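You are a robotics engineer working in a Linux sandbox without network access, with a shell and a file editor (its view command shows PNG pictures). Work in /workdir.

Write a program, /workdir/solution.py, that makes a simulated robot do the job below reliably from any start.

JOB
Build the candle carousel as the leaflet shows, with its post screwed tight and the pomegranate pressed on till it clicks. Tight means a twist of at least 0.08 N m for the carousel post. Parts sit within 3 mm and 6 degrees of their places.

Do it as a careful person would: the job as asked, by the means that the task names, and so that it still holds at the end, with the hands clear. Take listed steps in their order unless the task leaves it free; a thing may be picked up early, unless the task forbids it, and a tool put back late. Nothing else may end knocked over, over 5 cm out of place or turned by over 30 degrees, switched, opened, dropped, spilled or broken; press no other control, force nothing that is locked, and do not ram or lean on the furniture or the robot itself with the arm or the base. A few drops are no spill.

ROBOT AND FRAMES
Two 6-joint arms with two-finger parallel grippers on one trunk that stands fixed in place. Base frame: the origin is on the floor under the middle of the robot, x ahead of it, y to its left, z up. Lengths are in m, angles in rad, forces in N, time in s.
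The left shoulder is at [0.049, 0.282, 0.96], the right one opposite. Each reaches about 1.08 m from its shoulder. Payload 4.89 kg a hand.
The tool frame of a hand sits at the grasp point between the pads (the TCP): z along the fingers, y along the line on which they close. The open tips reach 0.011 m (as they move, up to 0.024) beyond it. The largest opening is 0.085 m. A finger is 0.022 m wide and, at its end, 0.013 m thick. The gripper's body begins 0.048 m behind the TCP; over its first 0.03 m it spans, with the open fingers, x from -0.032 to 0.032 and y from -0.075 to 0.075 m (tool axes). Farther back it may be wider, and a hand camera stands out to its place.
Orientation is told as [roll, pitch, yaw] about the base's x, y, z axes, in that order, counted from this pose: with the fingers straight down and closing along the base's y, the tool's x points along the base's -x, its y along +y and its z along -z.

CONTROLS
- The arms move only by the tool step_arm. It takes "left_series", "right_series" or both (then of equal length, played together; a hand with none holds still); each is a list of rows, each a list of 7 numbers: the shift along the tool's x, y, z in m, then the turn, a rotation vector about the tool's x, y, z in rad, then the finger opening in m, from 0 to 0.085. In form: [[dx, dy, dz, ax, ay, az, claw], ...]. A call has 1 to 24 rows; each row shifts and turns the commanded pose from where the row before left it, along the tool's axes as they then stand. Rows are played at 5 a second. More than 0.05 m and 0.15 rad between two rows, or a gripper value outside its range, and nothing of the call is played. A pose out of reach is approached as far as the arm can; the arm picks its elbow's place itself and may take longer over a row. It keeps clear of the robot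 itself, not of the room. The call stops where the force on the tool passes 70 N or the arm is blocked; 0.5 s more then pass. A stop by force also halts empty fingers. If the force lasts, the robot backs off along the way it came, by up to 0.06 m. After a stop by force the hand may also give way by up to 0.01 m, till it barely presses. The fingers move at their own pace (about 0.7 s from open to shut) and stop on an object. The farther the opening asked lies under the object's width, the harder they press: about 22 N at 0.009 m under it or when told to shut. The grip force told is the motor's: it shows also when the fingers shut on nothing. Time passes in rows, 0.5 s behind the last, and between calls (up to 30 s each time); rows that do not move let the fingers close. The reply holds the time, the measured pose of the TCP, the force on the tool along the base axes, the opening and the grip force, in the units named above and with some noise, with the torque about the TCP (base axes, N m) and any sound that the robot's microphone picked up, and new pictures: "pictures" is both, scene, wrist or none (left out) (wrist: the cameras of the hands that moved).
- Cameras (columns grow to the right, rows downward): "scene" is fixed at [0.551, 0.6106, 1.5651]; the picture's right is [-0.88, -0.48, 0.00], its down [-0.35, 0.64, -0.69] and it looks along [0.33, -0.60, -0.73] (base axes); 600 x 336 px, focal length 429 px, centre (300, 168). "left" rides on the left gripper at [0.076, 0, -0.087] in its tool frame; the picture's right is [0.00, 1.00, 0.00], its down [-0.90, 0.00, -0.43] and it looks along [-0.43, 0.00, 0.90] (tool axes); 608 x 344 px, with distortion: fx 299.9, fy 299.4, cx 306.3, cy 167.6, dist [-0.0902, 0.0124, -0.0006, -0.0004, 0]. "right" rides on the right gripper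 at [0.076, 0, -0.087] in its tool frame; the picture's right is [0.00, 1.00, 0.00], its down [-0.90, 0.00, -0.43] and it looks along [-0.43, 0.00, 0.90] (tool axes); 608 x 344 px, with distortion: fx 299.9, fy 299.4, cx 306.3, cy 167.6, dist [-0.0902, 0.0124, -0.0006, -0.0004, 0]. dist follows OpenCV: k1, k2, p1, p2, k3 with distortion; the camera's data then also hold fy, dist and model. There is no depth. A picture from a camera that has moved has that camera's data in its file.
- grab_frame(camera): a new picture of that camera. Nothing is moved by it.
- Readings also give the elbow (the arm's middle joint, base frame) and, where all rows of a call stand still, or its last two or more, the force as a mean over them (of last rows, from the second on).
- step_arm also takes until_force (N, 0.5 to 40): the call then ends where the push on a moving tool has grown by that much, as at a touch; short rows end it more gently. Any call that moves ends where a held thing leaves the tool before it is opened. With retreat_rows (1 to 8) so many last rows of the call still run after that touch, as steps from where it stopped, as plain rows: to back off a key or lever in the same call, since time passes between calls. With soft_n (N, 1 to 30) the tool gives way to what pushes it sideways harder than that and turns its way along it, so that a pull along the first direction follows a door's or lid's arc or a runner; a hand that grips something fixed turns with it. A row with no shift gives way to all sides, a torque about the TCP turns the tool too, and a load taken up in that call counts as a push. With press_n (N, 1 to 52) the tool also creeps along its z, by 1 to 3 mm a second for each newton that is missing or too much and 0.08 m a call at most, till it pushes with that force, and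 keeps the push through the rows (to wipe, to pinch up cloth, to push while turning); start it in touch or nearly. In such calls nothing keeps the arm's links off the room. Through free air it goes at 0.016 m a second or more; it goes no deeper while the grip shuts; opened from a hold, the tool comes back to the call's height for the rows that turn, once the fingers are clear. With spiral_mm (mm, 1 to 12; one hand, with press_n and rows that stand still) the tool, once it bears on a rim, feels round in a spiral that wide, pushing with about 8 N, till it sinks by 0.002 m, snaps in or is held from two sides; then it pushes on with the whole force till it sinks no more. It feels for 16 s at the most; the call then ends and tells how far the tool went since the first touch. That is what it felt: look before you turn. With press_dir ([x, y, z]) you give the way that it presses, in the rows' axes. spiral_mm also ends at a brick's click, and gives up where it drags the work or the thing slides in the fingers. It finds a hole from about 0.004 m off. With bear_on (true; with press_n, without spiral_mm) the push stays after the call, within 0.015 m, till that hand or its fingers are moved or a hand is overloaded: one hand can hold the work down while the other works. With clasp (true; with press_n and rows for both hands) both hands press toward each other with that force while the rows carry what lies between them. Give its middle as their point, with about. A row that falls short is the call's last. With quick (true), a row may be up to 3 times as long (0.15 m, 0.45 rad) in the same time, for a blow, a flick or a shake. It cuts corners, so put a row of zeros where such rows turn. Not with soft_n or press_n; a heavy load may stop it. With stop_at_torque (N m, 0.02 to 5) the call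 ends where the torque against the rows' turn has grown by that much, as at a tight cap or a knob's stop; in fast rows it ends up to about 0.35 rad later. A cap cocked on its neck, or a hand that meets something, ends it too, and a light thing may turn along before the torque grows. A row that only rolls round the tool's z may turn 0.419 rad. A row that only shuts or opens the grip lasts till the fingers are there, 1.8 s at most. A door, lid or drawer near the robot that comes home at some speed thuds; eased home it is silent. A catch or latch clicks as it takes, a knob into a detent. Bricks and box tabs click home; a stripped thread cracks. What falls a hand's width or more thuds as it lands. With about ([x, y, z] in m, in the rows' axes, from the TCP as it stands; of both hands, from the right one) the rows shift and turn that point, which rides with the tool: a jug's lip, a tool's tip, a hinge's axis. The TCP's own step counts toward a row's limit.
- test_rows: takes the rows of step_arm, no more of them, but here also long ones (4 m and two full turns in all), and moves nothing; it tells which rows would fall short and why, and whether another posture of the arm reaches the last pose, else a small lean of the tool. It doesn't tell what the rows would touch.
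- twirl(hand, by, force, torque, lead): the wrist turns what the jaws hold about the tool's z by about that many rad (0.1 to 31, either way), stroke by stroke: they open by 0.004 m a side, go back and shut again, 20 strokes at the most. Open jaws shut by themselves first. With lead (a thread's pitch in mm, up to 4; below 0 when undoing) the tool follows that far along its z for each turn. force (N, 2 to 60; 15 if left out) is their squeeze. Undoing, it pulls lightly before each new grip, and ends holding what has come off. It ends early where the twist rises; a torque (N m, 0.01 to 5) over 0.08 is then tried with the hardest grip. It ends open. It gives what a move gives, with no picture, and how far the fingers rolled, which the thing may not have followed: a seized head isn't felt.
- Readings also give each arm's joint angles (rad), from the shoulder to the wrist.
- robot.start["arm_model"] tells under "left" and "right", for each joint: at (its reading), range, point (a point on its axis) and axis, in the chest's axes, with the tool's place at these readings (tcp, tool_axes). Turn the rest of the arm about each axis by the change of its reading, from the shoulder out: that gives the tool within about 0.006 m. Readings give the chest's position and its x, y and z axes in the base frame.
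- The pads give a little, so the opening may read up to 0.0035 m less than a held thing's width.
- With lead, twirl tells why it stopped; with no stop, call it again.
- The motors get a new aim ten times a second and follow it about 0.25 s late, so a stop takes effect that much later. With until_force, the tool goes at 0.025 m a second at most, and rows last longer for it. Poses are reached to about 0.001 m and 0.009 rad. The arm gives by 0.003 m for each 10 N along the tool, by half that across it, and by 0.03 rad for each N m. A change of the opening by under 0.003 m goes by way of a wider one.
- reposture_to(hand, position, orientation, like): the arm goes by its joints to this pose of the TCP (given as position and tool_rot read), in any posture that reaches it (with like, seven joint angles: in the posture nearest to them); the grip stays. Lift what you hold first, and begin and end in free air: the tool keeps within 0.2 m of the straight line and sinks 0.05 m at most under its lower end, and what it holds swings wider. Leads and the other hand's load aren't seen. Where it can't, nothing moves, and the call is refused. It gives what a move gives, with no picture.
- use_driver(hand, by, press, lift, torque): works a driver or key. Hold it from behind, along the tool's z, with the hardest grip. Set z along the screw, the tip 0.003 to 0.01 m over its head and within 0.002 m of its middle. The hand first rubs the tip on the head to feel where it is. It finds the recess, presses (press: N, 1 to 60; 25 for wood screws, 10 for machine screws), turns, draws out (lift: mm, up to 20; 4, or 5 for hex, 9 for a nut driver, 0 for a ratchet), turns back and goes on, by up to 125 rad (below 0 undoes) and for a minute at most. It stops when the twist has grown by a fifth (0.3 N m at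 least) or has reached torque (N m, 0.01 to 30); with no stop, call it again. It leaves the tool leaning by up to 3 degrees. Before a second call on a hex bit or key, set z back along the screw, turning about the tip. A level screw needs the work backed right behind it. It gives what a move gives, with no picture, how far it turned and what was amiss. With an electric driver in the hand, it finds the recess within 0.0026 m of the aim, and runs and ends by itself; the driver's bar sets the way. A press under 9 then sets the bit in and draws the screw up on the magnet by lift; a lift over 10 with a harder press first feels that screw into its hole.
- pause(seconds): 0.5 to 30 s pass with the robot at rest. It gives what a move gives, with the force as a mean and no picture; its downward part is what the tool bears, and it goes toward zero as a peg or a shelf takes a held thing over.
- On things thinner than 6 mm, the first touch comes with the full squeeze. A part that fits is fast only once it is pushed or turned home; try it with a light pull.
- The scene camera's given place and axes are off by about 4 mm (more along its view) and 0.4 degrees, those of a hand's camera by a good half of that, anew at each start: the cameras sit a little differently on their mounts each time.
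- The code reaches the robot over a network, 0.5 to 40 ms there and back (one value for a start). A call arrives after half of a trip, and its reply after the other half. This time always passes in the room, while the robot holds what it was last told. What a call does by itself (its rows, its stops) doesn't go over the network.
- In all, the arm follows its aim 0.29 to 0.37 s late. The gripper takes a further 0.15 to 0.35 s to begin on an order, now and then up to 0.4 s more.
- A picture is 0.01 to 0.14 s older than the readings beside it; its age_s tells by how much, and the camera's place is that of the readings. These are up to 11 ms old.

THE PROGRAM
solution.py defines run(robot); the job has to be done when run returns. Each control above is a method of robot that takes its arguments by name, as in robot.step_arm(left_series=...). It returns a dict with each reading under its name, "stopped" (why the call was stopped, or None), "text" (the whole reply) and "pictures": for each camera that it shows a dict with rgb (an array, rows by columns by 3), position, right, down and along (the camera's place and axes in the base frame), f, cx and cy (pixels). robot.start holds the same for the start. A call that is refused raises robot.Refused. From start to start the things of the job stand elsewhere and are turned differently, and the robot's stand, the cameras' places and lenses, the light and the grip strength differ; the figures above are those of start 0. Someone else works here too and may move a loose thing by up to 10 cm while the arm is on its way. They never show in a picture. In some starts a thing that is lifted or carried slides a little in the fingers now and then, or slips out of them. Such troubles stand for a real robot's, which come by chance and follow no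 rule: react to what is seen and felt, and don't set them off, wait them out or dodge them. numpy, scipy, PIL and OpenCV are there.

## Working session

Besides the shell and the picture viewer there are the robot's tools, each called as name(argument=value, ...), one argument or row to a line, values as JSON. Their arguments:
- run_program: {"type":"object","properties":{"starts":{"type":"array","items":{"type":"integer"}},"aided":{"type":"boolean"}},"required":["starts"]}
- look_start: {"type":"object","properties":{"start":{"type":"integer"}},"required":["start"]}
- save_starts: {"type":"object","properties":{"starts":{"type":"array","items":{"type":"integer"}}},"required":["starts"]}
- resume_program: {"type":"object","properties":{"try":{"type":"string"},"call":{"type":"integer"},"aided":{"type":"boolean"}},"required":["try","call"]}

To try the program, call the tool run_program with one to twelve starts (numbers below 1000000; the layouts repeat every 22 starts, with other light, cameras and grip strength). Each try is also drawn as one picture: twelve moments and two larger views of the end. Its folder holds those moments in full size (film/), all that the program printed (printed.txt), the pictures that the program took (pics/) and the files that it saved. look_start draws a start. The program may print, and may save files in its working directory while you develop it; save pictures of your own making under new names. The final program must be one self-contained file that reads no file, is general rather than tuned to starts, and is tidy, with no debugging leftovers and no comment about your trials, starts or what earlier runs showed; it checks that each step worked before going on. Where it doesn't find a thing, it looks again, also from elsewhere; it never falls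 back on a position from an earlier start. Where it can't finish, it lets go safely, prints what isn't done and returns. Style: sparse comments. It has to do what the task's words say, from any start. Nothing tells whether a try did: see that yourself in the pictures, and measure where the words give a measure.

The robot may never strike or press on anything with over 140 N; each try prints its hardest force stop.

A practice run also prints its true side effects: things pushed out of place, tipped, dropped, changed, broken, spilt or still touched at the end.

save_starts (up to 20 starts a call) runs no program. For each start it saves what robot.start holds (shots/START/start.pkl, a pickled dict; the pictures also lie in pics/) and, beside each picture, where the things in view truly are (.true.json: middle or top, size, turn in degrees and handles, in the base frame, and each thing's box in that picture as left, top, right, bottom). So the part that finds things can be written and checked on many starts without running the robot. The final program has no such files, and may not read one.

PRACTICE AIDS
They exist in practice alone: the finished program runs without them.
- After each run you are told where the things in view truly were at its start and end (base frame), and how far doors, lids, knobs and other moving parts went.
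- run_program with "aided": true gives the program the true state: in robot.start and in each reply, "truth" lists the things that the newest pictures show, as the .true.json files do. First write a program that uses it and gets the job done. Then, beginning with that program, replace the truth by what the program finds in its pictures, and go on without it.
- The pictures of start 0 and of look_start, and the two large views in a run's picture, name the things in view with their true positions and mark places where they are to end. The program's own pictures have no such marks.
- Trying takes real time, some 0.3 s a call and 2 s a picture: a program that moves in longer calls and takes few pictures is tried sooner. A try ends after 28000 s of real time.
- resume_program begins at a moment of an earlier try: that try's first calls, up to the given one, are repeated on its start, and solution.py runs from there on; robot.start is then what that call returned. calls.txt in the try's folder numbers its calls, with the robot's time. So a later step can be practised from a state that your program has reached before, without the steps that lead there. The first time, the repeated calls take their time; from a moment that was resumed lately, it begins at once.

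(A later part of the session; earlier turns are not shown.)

```bash
cd /workdir; ls; wc -l src/* ex/*; cat src/a_base.py src/b_shape.py src/c_parts.py
```

```text
ex
mont.py
pics
runs
shots
solution.py
src
start0
top.txt
truth.py
v.png
v2.png
    85 src/a_base.py
   132 src/b_shape.py
    61 src/c_parts.py
   198 src/d_vision.py
   261 src/e_find.py
   146 src/f_arm.py
   100 src/g_plan.py
    88 src/h_grips.py
    48 ex/ba.py
    33 ex/ba2.py
   114 ex/ba3.py
    97 ex/ba4.py
    31 ex/dev.py
    27 ex/e1.py
    43 ex/e2.py
    22 ex/e3.py
    23 ex/e4.py
    31 ex/e5.py
    23 ex/e6.py
    34 ex/e7.py
    13 ex/fake.py
     1 ex/g1.pkl
    24 ex/g1.py
    29 ex/g2.py
    20 ex/g3.py
    39 ex/g4.py
    31 ex/g5.py
    45 ex/geom.py
    62 ex/lib.py
    14 ex/models.py
     2 ex/mounts.pkl
    34 ex/p1.py
    10 ex/padT.pkl
    10 ex/padT2.pkl
    12 ex/padT3.pkl
    18 ex/s1.py
     4 ex/t.py
    48 ex/t1.py
     4 ex/t2.py
    14 ex/t3.py
    22 ex/t4.py
     5 ex/t5.py
    14 ex/t6.py
    14 ex/t7.py
  2086 total
"""Builds the candle carousel: post, tealights, hub, vanes, pomegranate."""
import functools
import itertools
from operator import itemgetter

import cv2
import numpy as np
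from scipy.ndimage import map_coordinates
from scipy.spatial import ConvexHull, cKDTree
from scipy.spatial.transform import Rotation

MM = 1e-3
X, Y, Z = np.eye(3)
HANDS = ("left", "right")


# ---------------------------------------------------------------- poses

def unit(v):
    v = np.asarray(v, float)
    return v / np.maximum(np.linalg.norm(v, axis=-1, keepdims=True), 1e-12)


def dot(a, b):
    return (a * b).sum(-1)


def rot(v):
    return Rotation.from_rotvec(v).as_matrix()


def rotvec(R):
    return Rotation.from_matrix(R).as_rotvec()


def pose(p=(0, 0, 0), R=np.eye(3)):
    p, R = np.asarray(p, float), np.asarray(R, float)
    T = np.zeros(np.broadcast_shapes(p.shape[:-1], R.shape[:-2]) + (4, 4))
    T[..., :3, :3], T[..., :3, 3], T[..., 3, 3] = R, p, 1
    return T


def turn(v):
    return pose(R=rot(v))


def inv(T):
    Rt = np.swapaxes(T[..., :3, :3], -1, -2)
    return pose(-(Rt @ T[..., :3, 3:])[..., 0], Rt)


def apply(T, points):
    """Points (N, 3) or one point carried by one pose or by a stack of poses."""
    points = np.asarray(points, float)
    if points.ndim == 1:
        return T[..., :3, :3] @ points + T[..., :3, 3]
    return points @ np.swapaxes(T[..., :3, :3], -1, -2) + T[..., None, :3, 3]


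def align(a, b):
    """The least rotation that takes direction a to direction b."""
    axis = np.cross(a, b)
    angle = np.arctan2(np.linalg.norm(axis), np.dot(a, b))
    if np.linalg.norm(axis) < 1e-9:
        axis = np.cross(a, X if abs(a[0]) < 0.9 else Y)
    return rot(unit(axis) * angle)


def between(a, b):
    return np.arccos(np.clip(np.sum(unit(a) * unit(b), -1), -1, 1))


def gap(A, B):
    """Distance and angle between two poses."""
    return np.linalg.norm(A[:3, 3] - B[:3, 3]), np.linalg.norm(rotvec(A[:3, :3].T @ B[:3, :3]))


def blend(A, B, t):
    t = np.asarray(t, float)[:, None]
    return pose(A[:3, 3] + t * (B[:3, 3] - A[:3, 3]), A[:3, :3] @ rot(t * rotvec(A[:3, :3].T @ B[:3, :3])))


def circle(count):
    return np.arange(count) * 2 * np.pi / count


# ---------------------------------------------------------------- shapes (given in mm)

NONE, RED, GREEN, WHITE, WOOD, BRASS, WALNUT, METAL, MIRROR, DARK, MAT, BLACK, OTHER = range(13)


def prism(outline, low, high, axis=2):
    outline = np.asarray(outline, float)
    return np.vstack([np.insert(outline, axis, level, axis=1) for level in (low, high)]) * MM


def box(x0, x1, y0, y1, z0, z1):
    return prism([(x0, y0), (x1, y0), (x1, y1), (x0, y1)], z0, z1)


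def lathe(*profile, sides=32):
    a = circle(sides)
    grow = 1 + (np.pi / sides) ** 2 / 3
    return np.vstack([np.c_[grow * r * np.cos(a), grow * r * np.sin(a), np.full(sides, z)]
                      for r, z in profile]) * MM


class Shape:
    """Convex solids, each given as (corners, colour) or as (corners, colour, solid it is a hole in)."""

    def __init__(self, solids):
        self.solids = solids
        self.colour = np.array([s[1] for s in solids])
        self.holes = [(k, s[2]) for k, s in enumerate(solids) if len(s) > 2]
        self.corners = np.vstack([s[0] for s in solids])
        planes, ends, sides, self.first = [], [], [], []
        seen = 0
        for solid in solids:
            hull = ConvexHull(solid[0])
            _, keep, face = np.unique(hull.equations.round(6) + 0.0, axis=0, return_index=True, return_inverse=True)
            face = face.ravel() + len(planes)
            self.first.append(len(planes))
            planes += list(hull.equations[keep])
            i, k = np.nonzero(face[:, None] < face[hull.neighbors])
            ends.append(np.c_[hull.simplices[i, (k + 1) % 3], hull.simplices[i, (k + 2) % 3]] + seen)
            sides.append(np.c_[face[i], face[hull.neighbors[i, k]]])
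            seen += len(solid[0])
        self.planes, self.ends, self.sides = np.array(planes), np.vstack(ends), np.vstack(sides)
        normals = self.planes[self.sides, :3]
        self.sharp = between(normals[:, 0], normals[:, 1]) > 0.6
        self.centre = (self.corners.min(0) + self.corners.max(0)) / 2
        self.half = self.corners.max(0) - self.centre
        self.radius = np.linalg.norm(self.corners - self.centre, axis=1).max()

    def distance(self, points):
        """A lower bound of each point's distance from the shape, negative inside."""
        each = np.maximum.reduceat(points @ self.planes[:, :3].T + self.planes[:, 3], self.first, axis=-1)
        for hole, solid in self.holes:
            each[..., solid] = np.maximum(each[..., solid], -each[..., hole])
            each[..., hole] = np.inf
        return each.min(-1)

    def clearance(self, T, points, cap):
        """The least distance of the points from the shape at each of a stack of poses, up to `cap`."""
        least = np.full(len(T), cap)
        centres = apply(T, self.centre)
        reach = self.radius + cap
        points = points[((points > centres.min(0) - reach) & (points < centres.max(0) + reach)).all(1)]
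        local = apply(inv(T).astype(np.float32), points)
        index, which = np.nonzero((np.abs(local - self.centre) < self.half + cap).all(-1))
        local = local[index, which]
        for (corners, colour, *parent), planes in zip(self.solids, np.split(self.planes, self.first[1:])):
            near = ((local > corners.min(0) - cap) & (local < corners.max(0) + cap)).all(1)
            if near.any() and not parent:
                np.minimum.at(least, index[near], (local[near] @ planes[:, :3].T + planes[:, 3]).max(1))
        return least

    def cloud(self, spacing):
        """Points on the shape, about `spacing` apart, corners and edges first."""
        a, b = self.corners[self.ends.T]
        steps = np.ceil(2 * np.linalg.norm(b - a, axis=1) / spacing).astype(int)
        points = [self.corners] + [np.linspace(p, q, n + 1) for p, q, n in zip(a, b, steps)]
        for corners, *_ in self.solids:
            for p, q, r in corners[ConvexHull(corners).simplices]:
                steps = int(max(np.linalg.norm(q - p), np.linalg.norm(r - p)) * 2 / spacing) + 2
                points.append(np.linspace(p, np.linspace(q, r, steps), steps).reshape(-1, 3))
        points = np.vstack(points)
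        points = points[np.unique(np.floor(points / spacing), axis=0, return_index=True)[1]]
        return points[np.abs(self.distance(points)) < 0.3 * MM]

    def samples(self, count):
        """Points, normals and colours on the visible faces, equally many of each colour."""
        rng, found = np.random.default_rng(0), []
        for corners, colour, *parent in self.solids:
            if parent and colour != DARK:
                continue
            hull = ConvexHull(corners)
            a, b, c = corners[hull.simplices].transpose(1, 0, 2)
            area = np.linalg.norm(np.cross(b - a, c - a), axis=1)
            face = rng.choice(len(area), int(area.sum() / MM ** 2 / 4), p=area / area.sum())
            points = np.einsum("nk,nkj->nj", rng.dirichlet((1, 1, 1), len(face)), corners[hull.simplices[face]])
            normals = hull.equations[face, :3]
            depth = self.distance(points - 0.003 * MM * normals)
            seen = depth > 0.005 * MM if parent else np.abs(depth + 0.003 * MM) < 0.002 * MM
            found.append(np.c_[points, normals, np.full(len(face), colour)][seen])
        found = rng.permutation(np.vstack(found))
        found = np.vstack([found[found[:, 6] == colour][:count] for colour in set(self.colour)])
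        return found[:, :3], found[:, 3:6], found[:, 6].astype(int)

    def cast(self, origin, rays):
        """Distance and colour of what each ray meets first."""
        slope = (rays @ self.planes[:, :3].T).astype(np.float32)
        slope[np.abs(slope) < 1e-9] = 1e-9
        t = -(self.planes[:, :3] @ origin + self.planes[:, 3]).astype(np.float32) / slope
        enter = np.maximum.reduceat(np.where(slope < 0, t, -np.inf), self.first, axis=1)
        leave = np.minimum.reduceat(np.where(slope > 0, t, np.inf), self.first, axis=1)
        colour = np.tile(self.colour, (len(rays), 1))
        for hole, solid in self.holes:
            inside = (enter[:, hole] <= enter[:, solid]) & (enter[:, solid] < leave[:, hole])
            enter[inside, solid] = leave[inside, hole]
            colour[inside, solid] = self.colour[hole]
            enter[:, hole] = np.inf
        enter[(enter >= leave) | (enter < 0)] = np.inf
        nearest, every = enter.argmin(1), np.arange(len(rays))
        distance = enter[every, nearest]
        return distance, np.where(np.isfinite(distance), colour[every, nearest], NONE)

    def outline(self, origin, spacing):
        """Points along the creases and the silhouette, as corner pairs and fractions."""
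        front = (self.planes[:, :3] @ origin + self.planes[:, 3] > 0)[self.sides]
        ends = self.ends[(front[:, 0] != front[:, 1]) | (front[:, 0] & self.sharp)]
        length = np.linalg.norm(self.corners[ends[:, 0]] - self.corners[ends[:, 1]], axis=1)
        total = np.cumsum(length)
        marks = np.arange(spacing / 2, total[-1], spacing)
        edge = np.searchsorted(total, marks)
        return ends[edge], (1 - (total[edge] - marks) / length[edge])[:, None]

# ---------------------------------------------------------------- the robot's hand and the parts

PIXEL = np.array([-0.5, -0.5])
OPEN = 0.085
CAMERA = pose((0.076, 0, -0.087), rot(-0.445 * Y) @ rot(np.pi / 2 * Z))
PAD_BIAS = pose((0, -0.16 * MM, -0.29 * MM), rot(-0.0012 * X))


def fingertip(width):
    """How far the tips reach beyond the TCP."""
    return np.sqrt(0.0572 ** 2 - (width / 2 - 0.0054) ** 2) - 0.0325


@functools.lru_cache(None)
def gripper(millimetres, corner=0.1):
    h, tip = millimetres / 2, fingertip(millimetres * MM) / MM
    pad = [(-11, tip - 37.5), (11, tip - 37.5)] + [
        (s * (11 - corner + corner * np.cos(a)), tip - corner + corner * np.sin(a)) for a in circle(12)[:4] for s in (1, -1)]
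    finger = [(h + 6.5, tip - 37.5), (h + 13, tip - 37.5), (h + 13, tip - 11), (h + 10.5, tip - 7.3), (h + 6.5, tip - 7.3)]
    knuckle = [(h + 1, tip - 38), (h + 12, tip - 37), (h + 33, tip - 46), (h + 33, tip - 57), (h + 1, tip - 52)]
    link = [(h + 1, tip - 46), (h + 15, tip - 46), (22, -78), (5, -78)]
    side = [(prism(pad, h, h + 1.4, 1), BLACK), (prism(pad, h + 1.4, h + 6.5, 1), METAL),
            (prism(finger, -7.3, 7.3, 0), BLACK), (prism(knuckle, -14, 14, 0), OTHER), (prism(link, -20, 20, 0), OTHER),
            (box(-15, 15, 58, 76, -98, -33), OTHER), (box(-15, 15, 30, 70, -98, -72), OTHER)]
    return Shape(side + [(corners * (1, -1, 1), colour) for corners, colour in side] + [
        (lathe((32, -62), (43, -80), (43, -200), sides=10), OTHER), (box(-62, -30, -20, 20, -150, -92), OTHER),
        (apply(CAMERA, box(-17, 17, -17, 17, -34, 2)), OTHER), (box(30, 90, -10, 10, -140, -105), OTHER)])


def blade(radius, inset):
    a = np.linspace(-1, 1, 9) * np.radians(17.93)
    outline = [(31.33 + inset, s * (10.18 - inset)) for s in (1, -1)] + list(
        zip(radius * np.cos(a), (radius - 3 * inset) * np.sin(a)))
    return apply(BLADE, prism(outline, inset - 0.87, 0.87 - inset))


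BLADE = pose((0, 0, 4.6 * MM), rot(np.radians(22.2) * X))
TAB = [(12, 0), (33, 0), (49.7, 4.6), (49.7, 15.5), (45.2, 20), (16.5, 20), (12, 15.5)]
PIP = np.array([(-2.8, 0), (0.2, 1.2), (1.6, 1), (2.3, 0), (1.6, -1), (0.2, -1.2)])
PIPS = [(65.9, 0), (63.2, 0.169), (63.2, -0.169), (47.8, 0.109), (47.8, -0.109)]
VANE = Shape([(prism(TAB, -1.25, 1.25, 1), WOOD), (box(12, 23.9, -1.25, 1.25, -12.8, 0.01), WOOD),
              (blade(78.78, 0), RED), (blade(83.55, 0.01), WHITE), (blade(90, 0.02), GREEN)]
             + [(apply(BLADE @ turn(a * Z), prism(PIP + (r, 0), 0.8, 0.9)), DARK) for r, a in PIPS])
HUB = Shape([(lathe((27.75, 0), (27.75, 18)), WOOD), (lathe((2.75, -0.01), (2.75, 18.01), sides=10), DARK, 0)]
            + [(box(11.6, 24.4, -1.9, 1.9, 4, 18.01) @ rot(a * Z).T, DARK, 0) for a in circle(6)])
POST = Shape([(lathe((7.9, 1), (7.9, 124), sides=20), WALNUT), (lathe((8, 0), (8, 14), sides=20), BRASS),
              (lathe((8, 122.3), (8, 125), sides=20), BRASS), (lathe((2.4, 124), (2.4, 153), (0.5, 156.4), sides=10), METAL)])
TEALIGHT = Shape([(lathe((19, 0), (18.1, 16)), MIRROR), (lathe((18, 15.9), (18.11, 16.02)), RED)])
BALL = np.linspace(-1.35, 1.35, 10)
FINIAL = Shape([(lathe(*zip(13.55 * np.cos(BALL), 33.7 + 12.7 * np.sin(BALL)), sides=20), RED),
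                (lathe((6.3, 0), (6.3, 9), (4.5, 23), sides=16), BRASS), (lathe((2.8, 44), (4.4, 52), sides=8), RED)])
RINGS = 51 * MM * np.c_[np.cos(circle(4) + np.pi / 4), np.sin(circle(4) + np.pi / 4), np.zeros(4)]
FOOT = Shape([(lathe((76.5, -14), (76.5, 0), sides=48), WHITE), (lathe((2.9, -1), (2.9, 10.6), sides=10), BRASS)]
             + [(lathe((22.9, -1), (22.9, 6), sides=24) + c, BRASS) for c in RINGS]
             + [(lathe((19.8, -2), (19.8, 6.01), sides=24) + c, BRASS, 2 + k) for k, c in enumerate(RINGS)]
             + [(lathe((40, -18), (40, -13), sides=6), WHITE)])
FIXTURES = [(box(-119, 39, s * 182 - 11, s * 182 + 11, -1, 20), WOOD) for s in (1, -1)] + [
    (box(92, 128, -18, 18, -1, 24), WOOD)]
BOARD = Shape([(box(-155, 155, -350, 350, -1, 0), MAT)] + FIXTURES)
LEAFLET = Shape([(prism([(0, 0), (193, 0), (120, 265)], -210, 210, 1), WHITE)])
```

```bash
cd /workdir; cat src/d_vision.py src/e_find.py
```

```text
# ---------------------------------------------------------------- pictures

EDGE_NOISE = 0.5


def ramp(v, low, high):
    return np.clip((v - low) / (high - low), 0, 1)


def colour_maps(rgb):
    """How well each pixel suits each colour class, from 0 to 1."""
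    log = np.log(cv2.GaussianBlur(rgb, (0, 0), 0.6) + 4)
    a, b = log[..., 0] - log[..., 1], log[..., 1] - log[..., 2]
    light = log.max(-1)
    plain = ramp(np.abs(a), 0.2, 0.1) * ramp(np.abs(b), 0.24, 0.14)
    maps = np.ones((OTHER + 1,) + a.shape, np.float32)
    maps[RED] = ramp(a - 1.2 * np.maximum(b, 0), 0.17, 0.42) * ramp(a, 0.22, 0.4)
    maps[GREEN] = ramp(-a, 0.08, 0.25) * ramp(b, -0.02, 0.12)
    maps[WHITE] = ramp(np.abs(a), 0.22, 0.1) * ramp(b, 0.33, 0.2) * ramp(b, -0.06, 0.02) * ramp(light, 4.0, 4.5)
    maps[BRASS] = ramp(b - np.maximum(a, 0.05), 0.13, 0.28) * ramp(a, -0.12, -0.02)
    maps[WOOD] = ramp(a + b, 0.13, 0.27) * ramp(a, 0.0, 0.08) * ramp(b, 0.03, 0.12) * ramp(a - b, 0.3, 0.15)
    maps[WALNUT] = ramp(a, 0.14, 0.26) * ramp(b, 0.03, 0.15) * ramp(a - b, 0.42, 0.25) * ramp(light, 5.05, 4.75)
    maps[METAL] = plain
    maps[MIRROR] = 1 - np.maximum(maps[RED], maps[GREEN])
    maps[MAT] = ramp(a + b, 0.16, 0.06) * ramp(a + b, -0.35, -0.25) * ramp(np.abs(a), 0.22, 0.14) * ramp(light, 3.9, 4.4)
    around = cv2.morphologyEx(light, cv2.MORPH_CLOSE, np.ones((13, 13), np.uint8))
    maps[DARK] = ramp(around - light, 0.1, 0.35)
    maps[BLACK] = ramp(light, 4.8, 4.3)
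    return maps


class View:
    """A picture with its camera; `cover` lists (shape, pose) of what may stand in front."""

    def __init__(self, picture, T, cover=()):
        self.rgb = np.asarray(picture["rgb"], np.float32)
        self.T = T
        self.focal = np.array([picture["f"], picture.get("fy", picture["f"])])
        self.middle = np.array([picture["cx"], picture["cy"]]) + PIXEL
        self.lens = np.array(picture.get("dist", np.zeros(5)), float)
        self.size = np.array(self.rgb.shape[1::-1])
        self.cover = list(cover)
        self.maps = colour_maps(self.rgb)
        self.clear = np.ones(self.rgb.shape[:2], bool)
        if self.cover:
            pixels = np.stack(np.meshgrid(*(np.arange(2, n, 4) for n in self.size)), -1)
            hidden = self.covered(self.rays(pixels.reshape(-1, 2)), np.full(pixels.size // 2, np.inf))
            hidden = cv2.dilate(hidden.reshape(pixels.shape[:2]).astype(np.uint8), np.ones((3, 3), np.uint8))
            self.clear = cv2.resize(hidden, tuple(self.size), interpolation=cv2.INTER_NEAREST) == 0

    @property
    def eye(self):
        return self.T[:3, 3]

    def distort(self, q):
        k1, k2, p1, p2, k3 = self.lens
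        x, y = q[..., 0], q[..., 1]
        r = np.minimum(x * x + y * y, 2.5)
        return np.stack([x * k + 2 * p1 * x * y + p2 * (r + 2 * x * x),
                         y * k + p1 * (r + 2 * y * y) + 2 * p2 * x * y], -1)

    def project(self, points):
        q = (points - self.eye) @ self.T[:3, :3]
        return self.distort(np.clip(q[..., :2] / np.maximum(q[..., 2:], 1e-4), -3, 3)) * self.focal + self.middle

    def rays(self, pixels):
        goal = (np.asarray(pixels, float) - self.middle) / self.focal
        q = goal.copy()
        for _ in range(6):
            q += goal - self.distort(q)
        return unit(np.concatenate([q, np.ones(q.shape[:-1] + (1,))], -1)) @ self.T[:3, :3].T

    def onto(self, pixels, height):
        rays = self.rays(pixels)
        return self.eye + rays * (height - self.eye[2]) / np.minimum(rays[..., 2:], -1e-3)

    def inside(self, pixels, margin=0):
        return ((pixels >= margin) & (pixels <= self.size - 1 - margin)).all(-1)

    def sample(self, pixels):
        flat = pixels.reshape(-1, 2).T[::-1]
        planes = [map_coordinates(self.rgb[..., c], flat, order=1, mode="nearest") for c in range(3)]
        return np.stack(planes, -1).reshape(pixels.shape[:-1] + (3,))

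    def cell(self, pixels):
        u, v = np.moveaxis(np.clip(pixels + 0.5, 0, self.size - 1).astype(int), -1, 0)
        return v, u

    def shows(self, pixels):
        return self.inside(pixels) & self.clear[self.cell(pixels)]

    def suits(self, colour, pixels):
        return self.maps[(colour, *self.cell(pixels))]

    def cast(self, shape, T, rays):
        return shape.cast(apply(inv(T), self.eye), rays @ T[:3, :3])

    def covered(self, rays, distance, cover=()):
        hidden = np.zeros(len(rays), bool)
        for shape, T in [*self.cover, *cover]:
            to = apply(T, shape.centre) - self.eye
            near = ~hidden & (np.linalg.norm(np.cross(rays, to), axis=1) < shape.radius)
            if near.any():
                hidden[near] = self.cast(shape, T, rays[near])[0] < distance[near]
        return hidden


def match_edges(view, shape, T, reach, cover=(), step=4.0):
    """Pairs the visible edges of a shape with the edges found within `reach` pixels of them."""
    origin = apply(inv(T), view.eye)
    ends, t = shape.outline(origin, step * np.linalg.norm(origin - shape.centre) / view.focal[0])
    a, b = shape.corners[ends[:, 0]], shape.corners[ends[:, 1]]
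    points = a + t * (b - a)
    at = view.project(apply(T, points))
    along = view.project(apply(T, points + 1e-4 * unit(b - a))) - at
    distance = np.linalg.norm(points - origin, axis=1)
    keep = view.inside(at, 3) & (np.linalg.norm(along, axis=1) * distance > 2.5e-5 * view.focal[0])
    ends, t, points, at, along, distance = (v[keep] for v in (ends, t, points, at, unit(along), distance))
    if not len(at):
        return None
    normal = along[:, ::-1] * (1, -1)
    probes = view.rays(at[:, None] + normal[:, None] * np.array([-2, -0.15, 0.15, 2])[:, None]).reshape(-1, 3)
    depth, colour = (v.reshape(-1, 4) for v in view.cast(shape, T, probes))
    colour[colour == MIRROR] = NONE
    keep = np.abs(depth[:, 1:3] - distance[:, None]).min(1) < 3 * MM
    keep &= (colour[:, 0] == colour[:, 1]) & (colour[:, 2] == colour[:, 3]) & (colour != OTHER).all(1)
    keep &= (colour[:, 1] != colour[:, 2])
    keep &= ~view.covered(probes, np.repeat(distance, 4), cover).reshape(-1, 4).any(1)
    if keep.sum() < 3:
        return None
    ends, t, points, at, along, normal, colour = (v[keep] for v in (ends, t, points, at, along, normal, colour))

    offsets = np.arange(-reach - 2, reach + 2.1, 0.5)
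    line = at[:, None] + normal[:, None] * offsets[:, None]
    profile = sum(view.sample(line + k * along[:, None]) for k in (-1, 0, 1)) / 3
    change = np.linalg.norm(profile[:, 6:-2] - profile[:, 2:-6], axis=-1)
    one, other = colour[:, 1:2], colour[:, 2:3]
    score = change / (change + 12)
    for own, facing, beside in ((one, other, line[:, :-8]), (other, one, line[:, 8:])):
        fits = np.where(own == NONE, 1 - 0.7 * view.suits(facing, beside), view.suits(own, beside))
        score = score * (0.1 + 0.9 * fits)
    peak = (change >= np.roll(change, 1, 1)) & (change >= np.roll(change, -1, 1))
    peak[:, [0, -1]] = False
    offsets = offsets[4:-4]
    best = np.clip((peak * score * np.exp(-0.5 * (offsets / reach) ** 2)).argmax(1), 1, len(offsets) - 2)
    every = np.arange(len(at))
    left, top, right = (change[every, best + k] for k in (-1, 0, 1))
    shift = offsets[best] + 0.5 * np.clip((right - left) / np.maximum(2 * (2 * top - left - right), 1e-3), -1, 1)
    return dict(view=view, ends=ends, t=t, points=points, normal=normal, found=at + normal * shift[:, None],
                weight=(peak * score)[every, best], colour=colour[:, 1:3])


def misfit(match, points):
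    return ((match["view"].project(points) - match["found"]) * match["normal"]).sum(-1)


def nudge(T, centre, step):
    """T shifted by step[:3] and turned by step[3:] about `centre`, all in outer axes."""
    R = rot(step[..., 3:])
    return pose(centre + step[..., :3] - R @ centre, R) @ T


def spread(shift, tilt, axes=np.eye(3)):
    """Covariance of a pose from its standard deviations along and about some axes."""
    R = np.kron(np.eye(2), axes)
    return R @ np.diag(np.r_[np.ones(3) * shift, np.ones(3) * tilt] ** 2) @ R.T


def fit(shape, T, views, cover, doubt, reaches=(6, 4, 2.5, 2, 2), anchor=None):
    """Lays a shape's edges on those in the pictures.

    Gives the pose, its covariance, and the share and the number of the edge points that were found."""
    anchor = T if anchor is None else anchor
    prior = np.linalg.inv(doubt)
    for reach in reaches:
        matches = [m for m in (match_edges(view, shape, T, reach, cover) for view in views) if m]
        if not matches:
            return T, doubt, 0.0, 0
        centre = apply(T, shape.centre)
        r, J = [], []
        for m in matches:
            points = apply(T, m["points"])
            r.append(misfit(m, points))
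            slope = np.stack([misfit(m, points + 1e-5 * e) - r[-1] for e in (X, Y, Z)], 1) / 1e-5
            J.append(np.c_[slope, np.cross(points - centre, slope)])
        r, J, weight = np.concatenate(r), np.vstack(J), np.concatenate([m["weight"] for m in matches])
        off = np.r_[centre - apply(anchor, shape.centre), rotvec(T[:3, :3] @ anchor[:3, :3].T)]
        step = np.zeros(6)
        for _ in range(5):
            w = weight / (1 + ((r + J @ step) / (reach / 4)) ** 2) / EDGE_NOISE ** 2
            known = (J.T * w) @ J + prior
            step = -np.linalg.solve(known, (J.T * w) @ r + prior @ off)
        T = nudge(T, centre, step)
    found = ramp(weight, 0.08, 0.3) * ramp(np.abs(r + J @ step), 1.2, 0.5)
    return T, np.linalg.inv(known), found.sum() / (len(found) + 2), found.sum()

# ---------------------------------------------------------------- finding things

DESK_GUESS = 0.739
MAT_SIZE = np.array([0.155, 0.35])
MAT_HEIGHT = 0.009
BACK_WALL, SIDE_WALL = 0.4, -0.6
FIXTURE_CLOUD = Shape(FIXTURES).cloud(4 * MM)
LEVEL = spread((0.004, 0.004, 0.0005), (0.001, 0.001, 0.1))
RNG = np.random.default_rng(1)
SIGHTS = np.array([rot(2.4 * k * Z) @ (np.sqrt(1 - z * z), 0, z) for k, z in enumerate(np.linspace(-1, 1, 300))])


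class Kind:
    """A sort of part, how it tends to lie, and the patch (colour, least and most mm2) or disc that betrays it."""

    def __init__(self, name, shape, count, par, rests, patch=None, disc=None, twins=()):
        self.name, self.shape, self.count, self.par = name, shape, count, par
        self.patch, self.disc, self.twins = patch, disc, twins
        self.rests = Rotation.from_euler("xy", rests, degrees=True).as_matrix()
        self.cloud = shape.cloud(max(3 * MM, shape.radius / 18))
        self.points, normals, self.colours = shape.samples(30)
        self.facing = []
        for eye in shape.centre + 0.3 * SIGHTS:
            rays = self.points - eye
            seen = shape.cast(eye, unit(rays))[0] > np.linalg.norm(rays, axis=1) - MM
            self.facing.append(seen * np.abs(dot(unit(rays), normals)))
        self.facing = np.array(self.facing)


class Thing:
    def __init__(self, kind, T, doubt=spread(0.003, 0.05), merit=0.0):
        self.kind, self.shape, self.T, self.doubt, self.merit = kind, kind.shape, T, doubt, merit
        self.seat = None
        self.held = None
        self.failures = 0

    @property
    def centre(self):
        return apply(self.T, self.shape.centre)


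SPINS = turn(circle(180)[:, None] * Z)
FOOTS = Kind("foot", FOOT, 1, 0.38, [(0, 0)], disc=(0.077, 0.018), twins=[SPINS[:45]])
POSTS = Kind("post", POST, 1, 0.48, [(0, 0), (0, 90)], (WALNUT, 500, 3000))
TEALIGHTS = Kind("tealight", TEALIGHT, 4, 0.85, [(0, 0), (0, 90), (0, 180)], (RED, 60, 1500), (0.019, 0.016))
HUBS = Kind("hub", HUB, 1, 0.82, [(0, 0)], disc=(0.028, 0.018),
            twins=[SPINS[:30], pose(2 * HUB.centre, rot(np.pi * X)) @ SPINS[:30]])
VANES = Kind("vane", VANE, 6, 0.77, [(-23, 14), (-23, 14), (-22, 5), (0, 4)], (GREEN, 15, 900),
             twins=[BLADE @ turn([np.pi * X]) @ inv(BLADE)])
FINIALS = Kind("pomegranate", FINIAL, 1, 0.58, [(0, 0), (0, 77)], (RED, 150, 900))
LEAFLETS = Kind("leaflet", LEAFLET, 1, 1, [(0, 0)])


def grid(centre, half, step):
    x, y = (c + np.arange(-h, h, step) for c, h in zip(centre, half))
    return np.stack(np.broadcast_arrays(x[:, None], y, centre[2]), -1)


def peaks(score, count, apart):
    top = score >= cv2.dilate(score, np.ones((apart, apart), np.uint8))
    where = np.argwhere(top)
    return where[np.argsort(-score[top])[:count]]


def blobs(view, height, colour, least, most):
    """Rays to the middles of the patches of one colour and size, the largest first."""
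    mask = ((view.maps[colour] > 0.5) & view.clear).astype(np.uint8)
    _, _, stats, middles = cv2.connectedComponentsWithStats(mask)
    scale = np.linalg.norm(view.onto(middles, height) - view.eye, axis=1) / view.focal[0] / MM
    area = stats[:, 4] * scale ** 2 * (view.rays(middles) @ view.T[:3, 2]) ** 3
    return [(min(area[k] / most, 0.5) / scale[k], view.rays(middles[k]))
            for k in range(1, len(area)) if least < area[k] < most and stats[k, 4] > 10]


def discs(view, radius, places, step):
    """Rays to the most nearly round outlines of one radius in a level plane."""
    pixels = view.project(places)
    seen = cv2.erode(view.shows(pixels).astype(np.uint8), np.ones((5, 5), np.uint8))
    flat = np.log(view.sample(pixels) + 10)
    slope = np.gradient(flat, axis=0) + 1j * np.gradient(flat, axis=1)
    edge = (slope ** 2).sum(-1)
    edge = edge / (np.abs(edge) + 0.003) * seen
    span = np.arange(-int(radius / step) - 3, int(radius / step) + 4)
    offset = span[:, None] + 1j * span
    ring = np.exp(-0.5 * (np.abs(offset) - radius / step) ** 2)
    ring = ring / ring.sum() * np.exp(2j * np.angle(offset))
    score = cv2.filter2D(edge.real, -1, ring.real) + cv2.filter2D(edge.imag, -1, ring.imag)
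    return [(score[i, j], unit(places[i, j] - view.eye)) for i, j in peaks(score, 8, 9) if score[i, j] > 0.25]


def colour_score(kind, T, views, greed=0.0):
    """How well the pictures show a part's colours at each of a stack of poses; `greed` rewards covering more."""
    points, vivid, dark = apply(T, kind.points), np.isin(kind.colours, (RED, GREEN)), kind.colours == DARK
    worth = 2 * (vivid / max(vivid.sum(), 1) + dark / max(dark.sum(), 1)) / len(views)
    total, weight, gain = 0, 2, 0
    for view in views:
        pixels = view.project(points)
        facing = kind.facing[((apply(inv(T), view.eye) - kind.shape.centre) @ SIGHTS.T).argmax(1)] * view.shows(pixels)
        suits, counts = view.suits(kind.colours, pixels), np.minimum(2 * facing, 1) * ~dark
        total, weight = total + dot(counts, suits), weight + counts.sum(1)
        gain = gain + (facing * (suits - 0.5 + 0.3 * dark)) @ worth
    return total / weight + greed * gain


def climb(kind, T, views, doubt):
    """Betters the best of a stack of poses by random steps of about the size of `doubt`."""
    start, score = apply(T, kind.shape.centre), colour_score(kind, T, views, 1)
    for keep, size in zip((40, 30, 20, 15, 10, 8, 6, 5, 4, 3), np.geomspace(1, 0.2, 10)):
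        best = np.resize(np.argsort(-score)[:keep], 300)
        T, start = T[best], start[best]
        noise = RNG.normal(0, size, (300, 6)) @ np.linalg.cholesky(doubt).T
        noise[:min(keep, len(score))] = 0
        centre = apply(T, kind.shape.centre)
        T = pose(centre + noise[:, :3], rot(noise[:, 3:])) @ pose(-centre) @ T
        strayed = np.linalg.norm(centre + noise[:, :3] - start, axis=1)
        score = colour_score(kind, T, views, 1) - 0.03 * (strayed / 0.01) ** 2
    return T[score.argmax()]


class World:
    def __init__(self):
        self.board = None
        self.things = []

    def all(self, kind):
        return [thing for thing in self.things if thing.kind is kind]

    def cover(self, *without):
        return [(BOARD, self.board)] + [(t.shape, t.T) for t in self.things if t not in without]

    def floor(self, points):
        on_mat = (np.abs(apply(inv(self.board), points)[..., :2]) < MAT_SIZE + 2 * MM).all(-1)
        return self.board[2, 3] - MAT_HEIGHT * ~on_mat

    def on_desk(self, points):
        x, y, _ = np.moveaxis(apply(inv(self.board), points), -1, 0)
        return (x > -0.21) & (x < 0.41) & (y > -0.62) & (y < 0.45)

    def find_board(self, views):
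        step = 0.006
        places = grid((0.8, 0, DESK_GUESS), (0.6, 0.8), step)
        total, count = 0, 1e-3
        for view in views:
            pixels = view.project(places)
            total = total + view.shows(pixels) * (view.suits(MAT, pixels) - view.suits(WOOD, pixels))
            count = count + view.shows(pixels)
        plan, best = total / count, (0, None)
        for yaw in np.radians(np.arange(-88, 90, 2)):
            local = grid((0, 0, 0.002), (0.42, 0.42), step) @ rot(yaw * Z)
            outside = (np.abs(local[..., :2]) - MAT_SIZE).max(-1)
            mask = np.where(outside < 0, 0.3 + 0.7 * (outside > -0.03), -1.0 * (outside < 0.03))
            racks = (np.abs(np.abs(local[..., 1]) - 0.182) < 0.011) & (np.abs(local[..., 0] + 0.04) < 0.08)
            mask[racks] = -2
            score = cv2.filter2D(plan, -1, mask / np.abs(mask).sum(), borderType=cv2.BORDER_CONSTANT)
            if score.max() > best[0]:
                best = score.max(), pose(places.reshape(-1, 3)[score.argmax()], rot(yaw * Z))
        if best[0] < 0.2:
            return False
        T, _, share, _ = fit(BOARD, best[1], views, (), spread(0.02, (1e-4, 1e-4, 0.05)), (12, 8, 5, 3, 2))
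        if share > 0.3:
            self.board = T
        return share > 0.3

    def find_leaflet(self, views):
        face = np.array([(0.45 * h, y, h) for h in (0.008, 0.03, 0.06) for y in np.linspace(-0.2, 0.2, 21)])
        beside = np.array([(-0.01, y, 0) for y in np.linspace(-0.22, 0.22, 21)]
                          + [(x, s * y, 0) for x in (0, 0.01, 0.02) for y in (0.22, 0.23, 0.24) for s in (1, -1)])
        T = self.board @ pose(grid((0.2, 0, -MAT_HEIGHT), (0.06, 0.25), 0.005).reshape(-1, 3))
        score = 0
        for view in views:
            for points, sign in ((face, -1), (beside, 1)):
                pixels = view.project(apply(T, points))
                score = score + (sign * view.shows(pixels) * (view.suits(WOOD, pixels) - 0.5)).sum(1)
        T, _, share, _ = fit(LEAFLET, T[score.argmax()], views, (), spread((0.01, 0.01, 1e-4), (1e-4, 1e-4, 0.04)))
        self.things = [t for t in self.things if t.kind is not LEAFLETS] + [Thing(LEAFLETS, T)]
        return share > 0.2

    def explained(self, view, ray):
        """Whether a ray meets a thing that is known already."""
        fan = unit(ray + 0.012 * np.array([X, -X, Y, -Y, 0 * X]))
        return view.covered(fan, np.full(5, np.inf), self.cover()[1:]).sum() > 1

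    def guess(self, kind, view, ray, by_patch, views, odd):
        """The pose, usual or `odd`, in which a part on this ray would show its colours best."""
        count, level = 800 if odd else 400, kind is FOOTS
        R = rot(RNG.uniform(0, 7, (count, 1)) * Z) @ rot(RNG.normal(0, 0.06 * (not level), (count, 3)))
        R = R @ kind.rests[RNG.integers(len(kind.rests), size=count)]
        if odd and not level:
            R = Rotation.random(count, RNG).as_matrix()
        if by_patch:
            mark = R @ kind.points[kind.colours == kind.patch[0]].mean(0)
        else:
            mark = R @ kind.shape.centre + R[:, :, 2] * R[:, 2:, 2] * kind.disc[1] / 2
        ground = self.floor(view.eye + ray * (self.board[2, 3] + 0.01 - view.eye[2]) / ray[2])
        lowest = (R[:, 2] @ kind.shape.corners[::3].T).min(1)
        height = ground + mark[:, 2] - lowest + RNG.choice((0, 0, 0, 0.005, 0.012), count) * (not level)
        T = pose(view.eye + ray * ((height - view.eye[2]) / ray[2])[:, None] - mark, R)
        return climb(kind, T, views, LEVEL if level else spread(0.003, 0.15) * (1 if by_patch else 0.2))

    def rested(self, kind, T):
        """The nearest pose in which a round part lies still on the mat or the desk."""
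        rests = kind.rests[:, :, 2] @ rot(-np.arctan2(T[1, 2], T[0, 2]) * Z)
        R = align(T[:3, 2], rests[(rests @ T[:3, 2]).argmax()]) @ T[:3, :3]
        centre = apply(T, kind.shape.centre)
        centre[2] = self.floor(centre) - ((kind.shape.corners - kind.shape.centre) @ R[2]).min()
        return pose(centre - R @ kind.shape.centre, R)

    def test(self, kind, T, views):
        """Fits a part near a pose; its merit tells how well the pictures bear it out."""
        def attempt(T, doubt, reaches, favour=1.0):
            T, doubt, share, count = fit(kind.shape, T, views, self.cover(), doubt, reaches)
            return favour * share * count * colour_score(kind, T[None], views, 1)[0], T, doubt, share, count

        doubt = LEVEL if kind is FOOTS else spread(0.005, 0.15)
        tried = [attempt(T, doubt, (6, 5, 4, 3, 2, 2))]
        for twins in kind.twins:
            T = tried[0][1] @ twins
            tried.append(attempt(T[colour_score(kind, T, views, 1).argmax()], doubt, (3, 2, 2)))
        if kind not in (FOOTS, VANES):
            tried.append(attempt(self.rested(kind, max(tried, key=itemgetter(0))[1]), LEVEL, (4, 3, 2), 1.15))
        _, T, doubt, share, count = max(tried, key=itemgetter(0))
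        lowest = apply(T, kind.shape.corners)[:, 2].min() - self.board[2, 3] + MAT_HEIGHT
        merit = share * colour_score(kind, T[None], views)[0] / kind.par * ramp(count, 8, 20) * (-0.006 < lowest < 0.2)
        return Thing(kind, T, doubt, merit)

    def missing(self, kind):
        return kind.count - len(self.all(kind))

    def admit(self, thing):
        if thing.merit > 0.55 and self.missing(thing.kind):
            if all(np.linalg.norm(thing.centre - t.centre) > 0.012 for t in self.things):
                self.things.append(thing)

    def search(self, kinds, views, blanks=False):
        """Adds the missing parts that the pictures show; with `blanks`, also those that hide their colour."""
        seeds, level = [], self.board[2, 3] + 0.012
        for view, kind in itertools.product(views, filter(self.missing, kinds)):
            if kind.patch:
                seeds += [(*seed, view, kind, True) for seed in blobs(view, level, *kind.patch)]
            if kind.disc and (blanks or not kind.patch):
                places = grid(view.onto(view.size * (0.5, 0.4), level + 0.003), (0.3, 0.42), kind.disc[0] / 14)
                seeds += [(*seed, view, kind, False) for seed in discs(view, kind.disc[0], places, kind.disc[0] / 14)]
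        failed = []
        for _, ray, view, kind, by_patch in sorted(seeds, key=lambda seed: (not seed[4], -seed[0])):
            spot = view.eye + ray * (level - view.eye[2]) / min(ray[2], -1e-3)
            if not self.missing(kind) or not self.on_desk(spot) or self.explained(view, ray):
                continue
            if sum(k is kind and np.linalg.norm(spot - s) < 0.015 for k, s in failed) > 2:
                continue
            seeing = [v for v in views if v.inside(v.project(spot), -20)]
            seeing = sorted(seeing, key=lambda v: np.linalg.norm(v.eye - spot) * (v is not view))[:4]
            rivals = [k for k in (TEALIGHTS, FINIALS) if by_patch and kind.patch[0] == RED] or [kind]
            best = Thing(kind, None)
            for odd in (False, True):
                for rival in rivals if best.merit < 0.85 else ():
                    T = self.guess(rival, view, ray, by_patch, seeing, odd)
                    if colour_score(rival, T[None], seeing)[0] > 0.45:
                        thing = self.test(rival, T, seeing)
                        best = thing if thing.merit > best.merit + 0.1 * odd else best
            self.admit(best)
            failed.append((kind, spot))
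```

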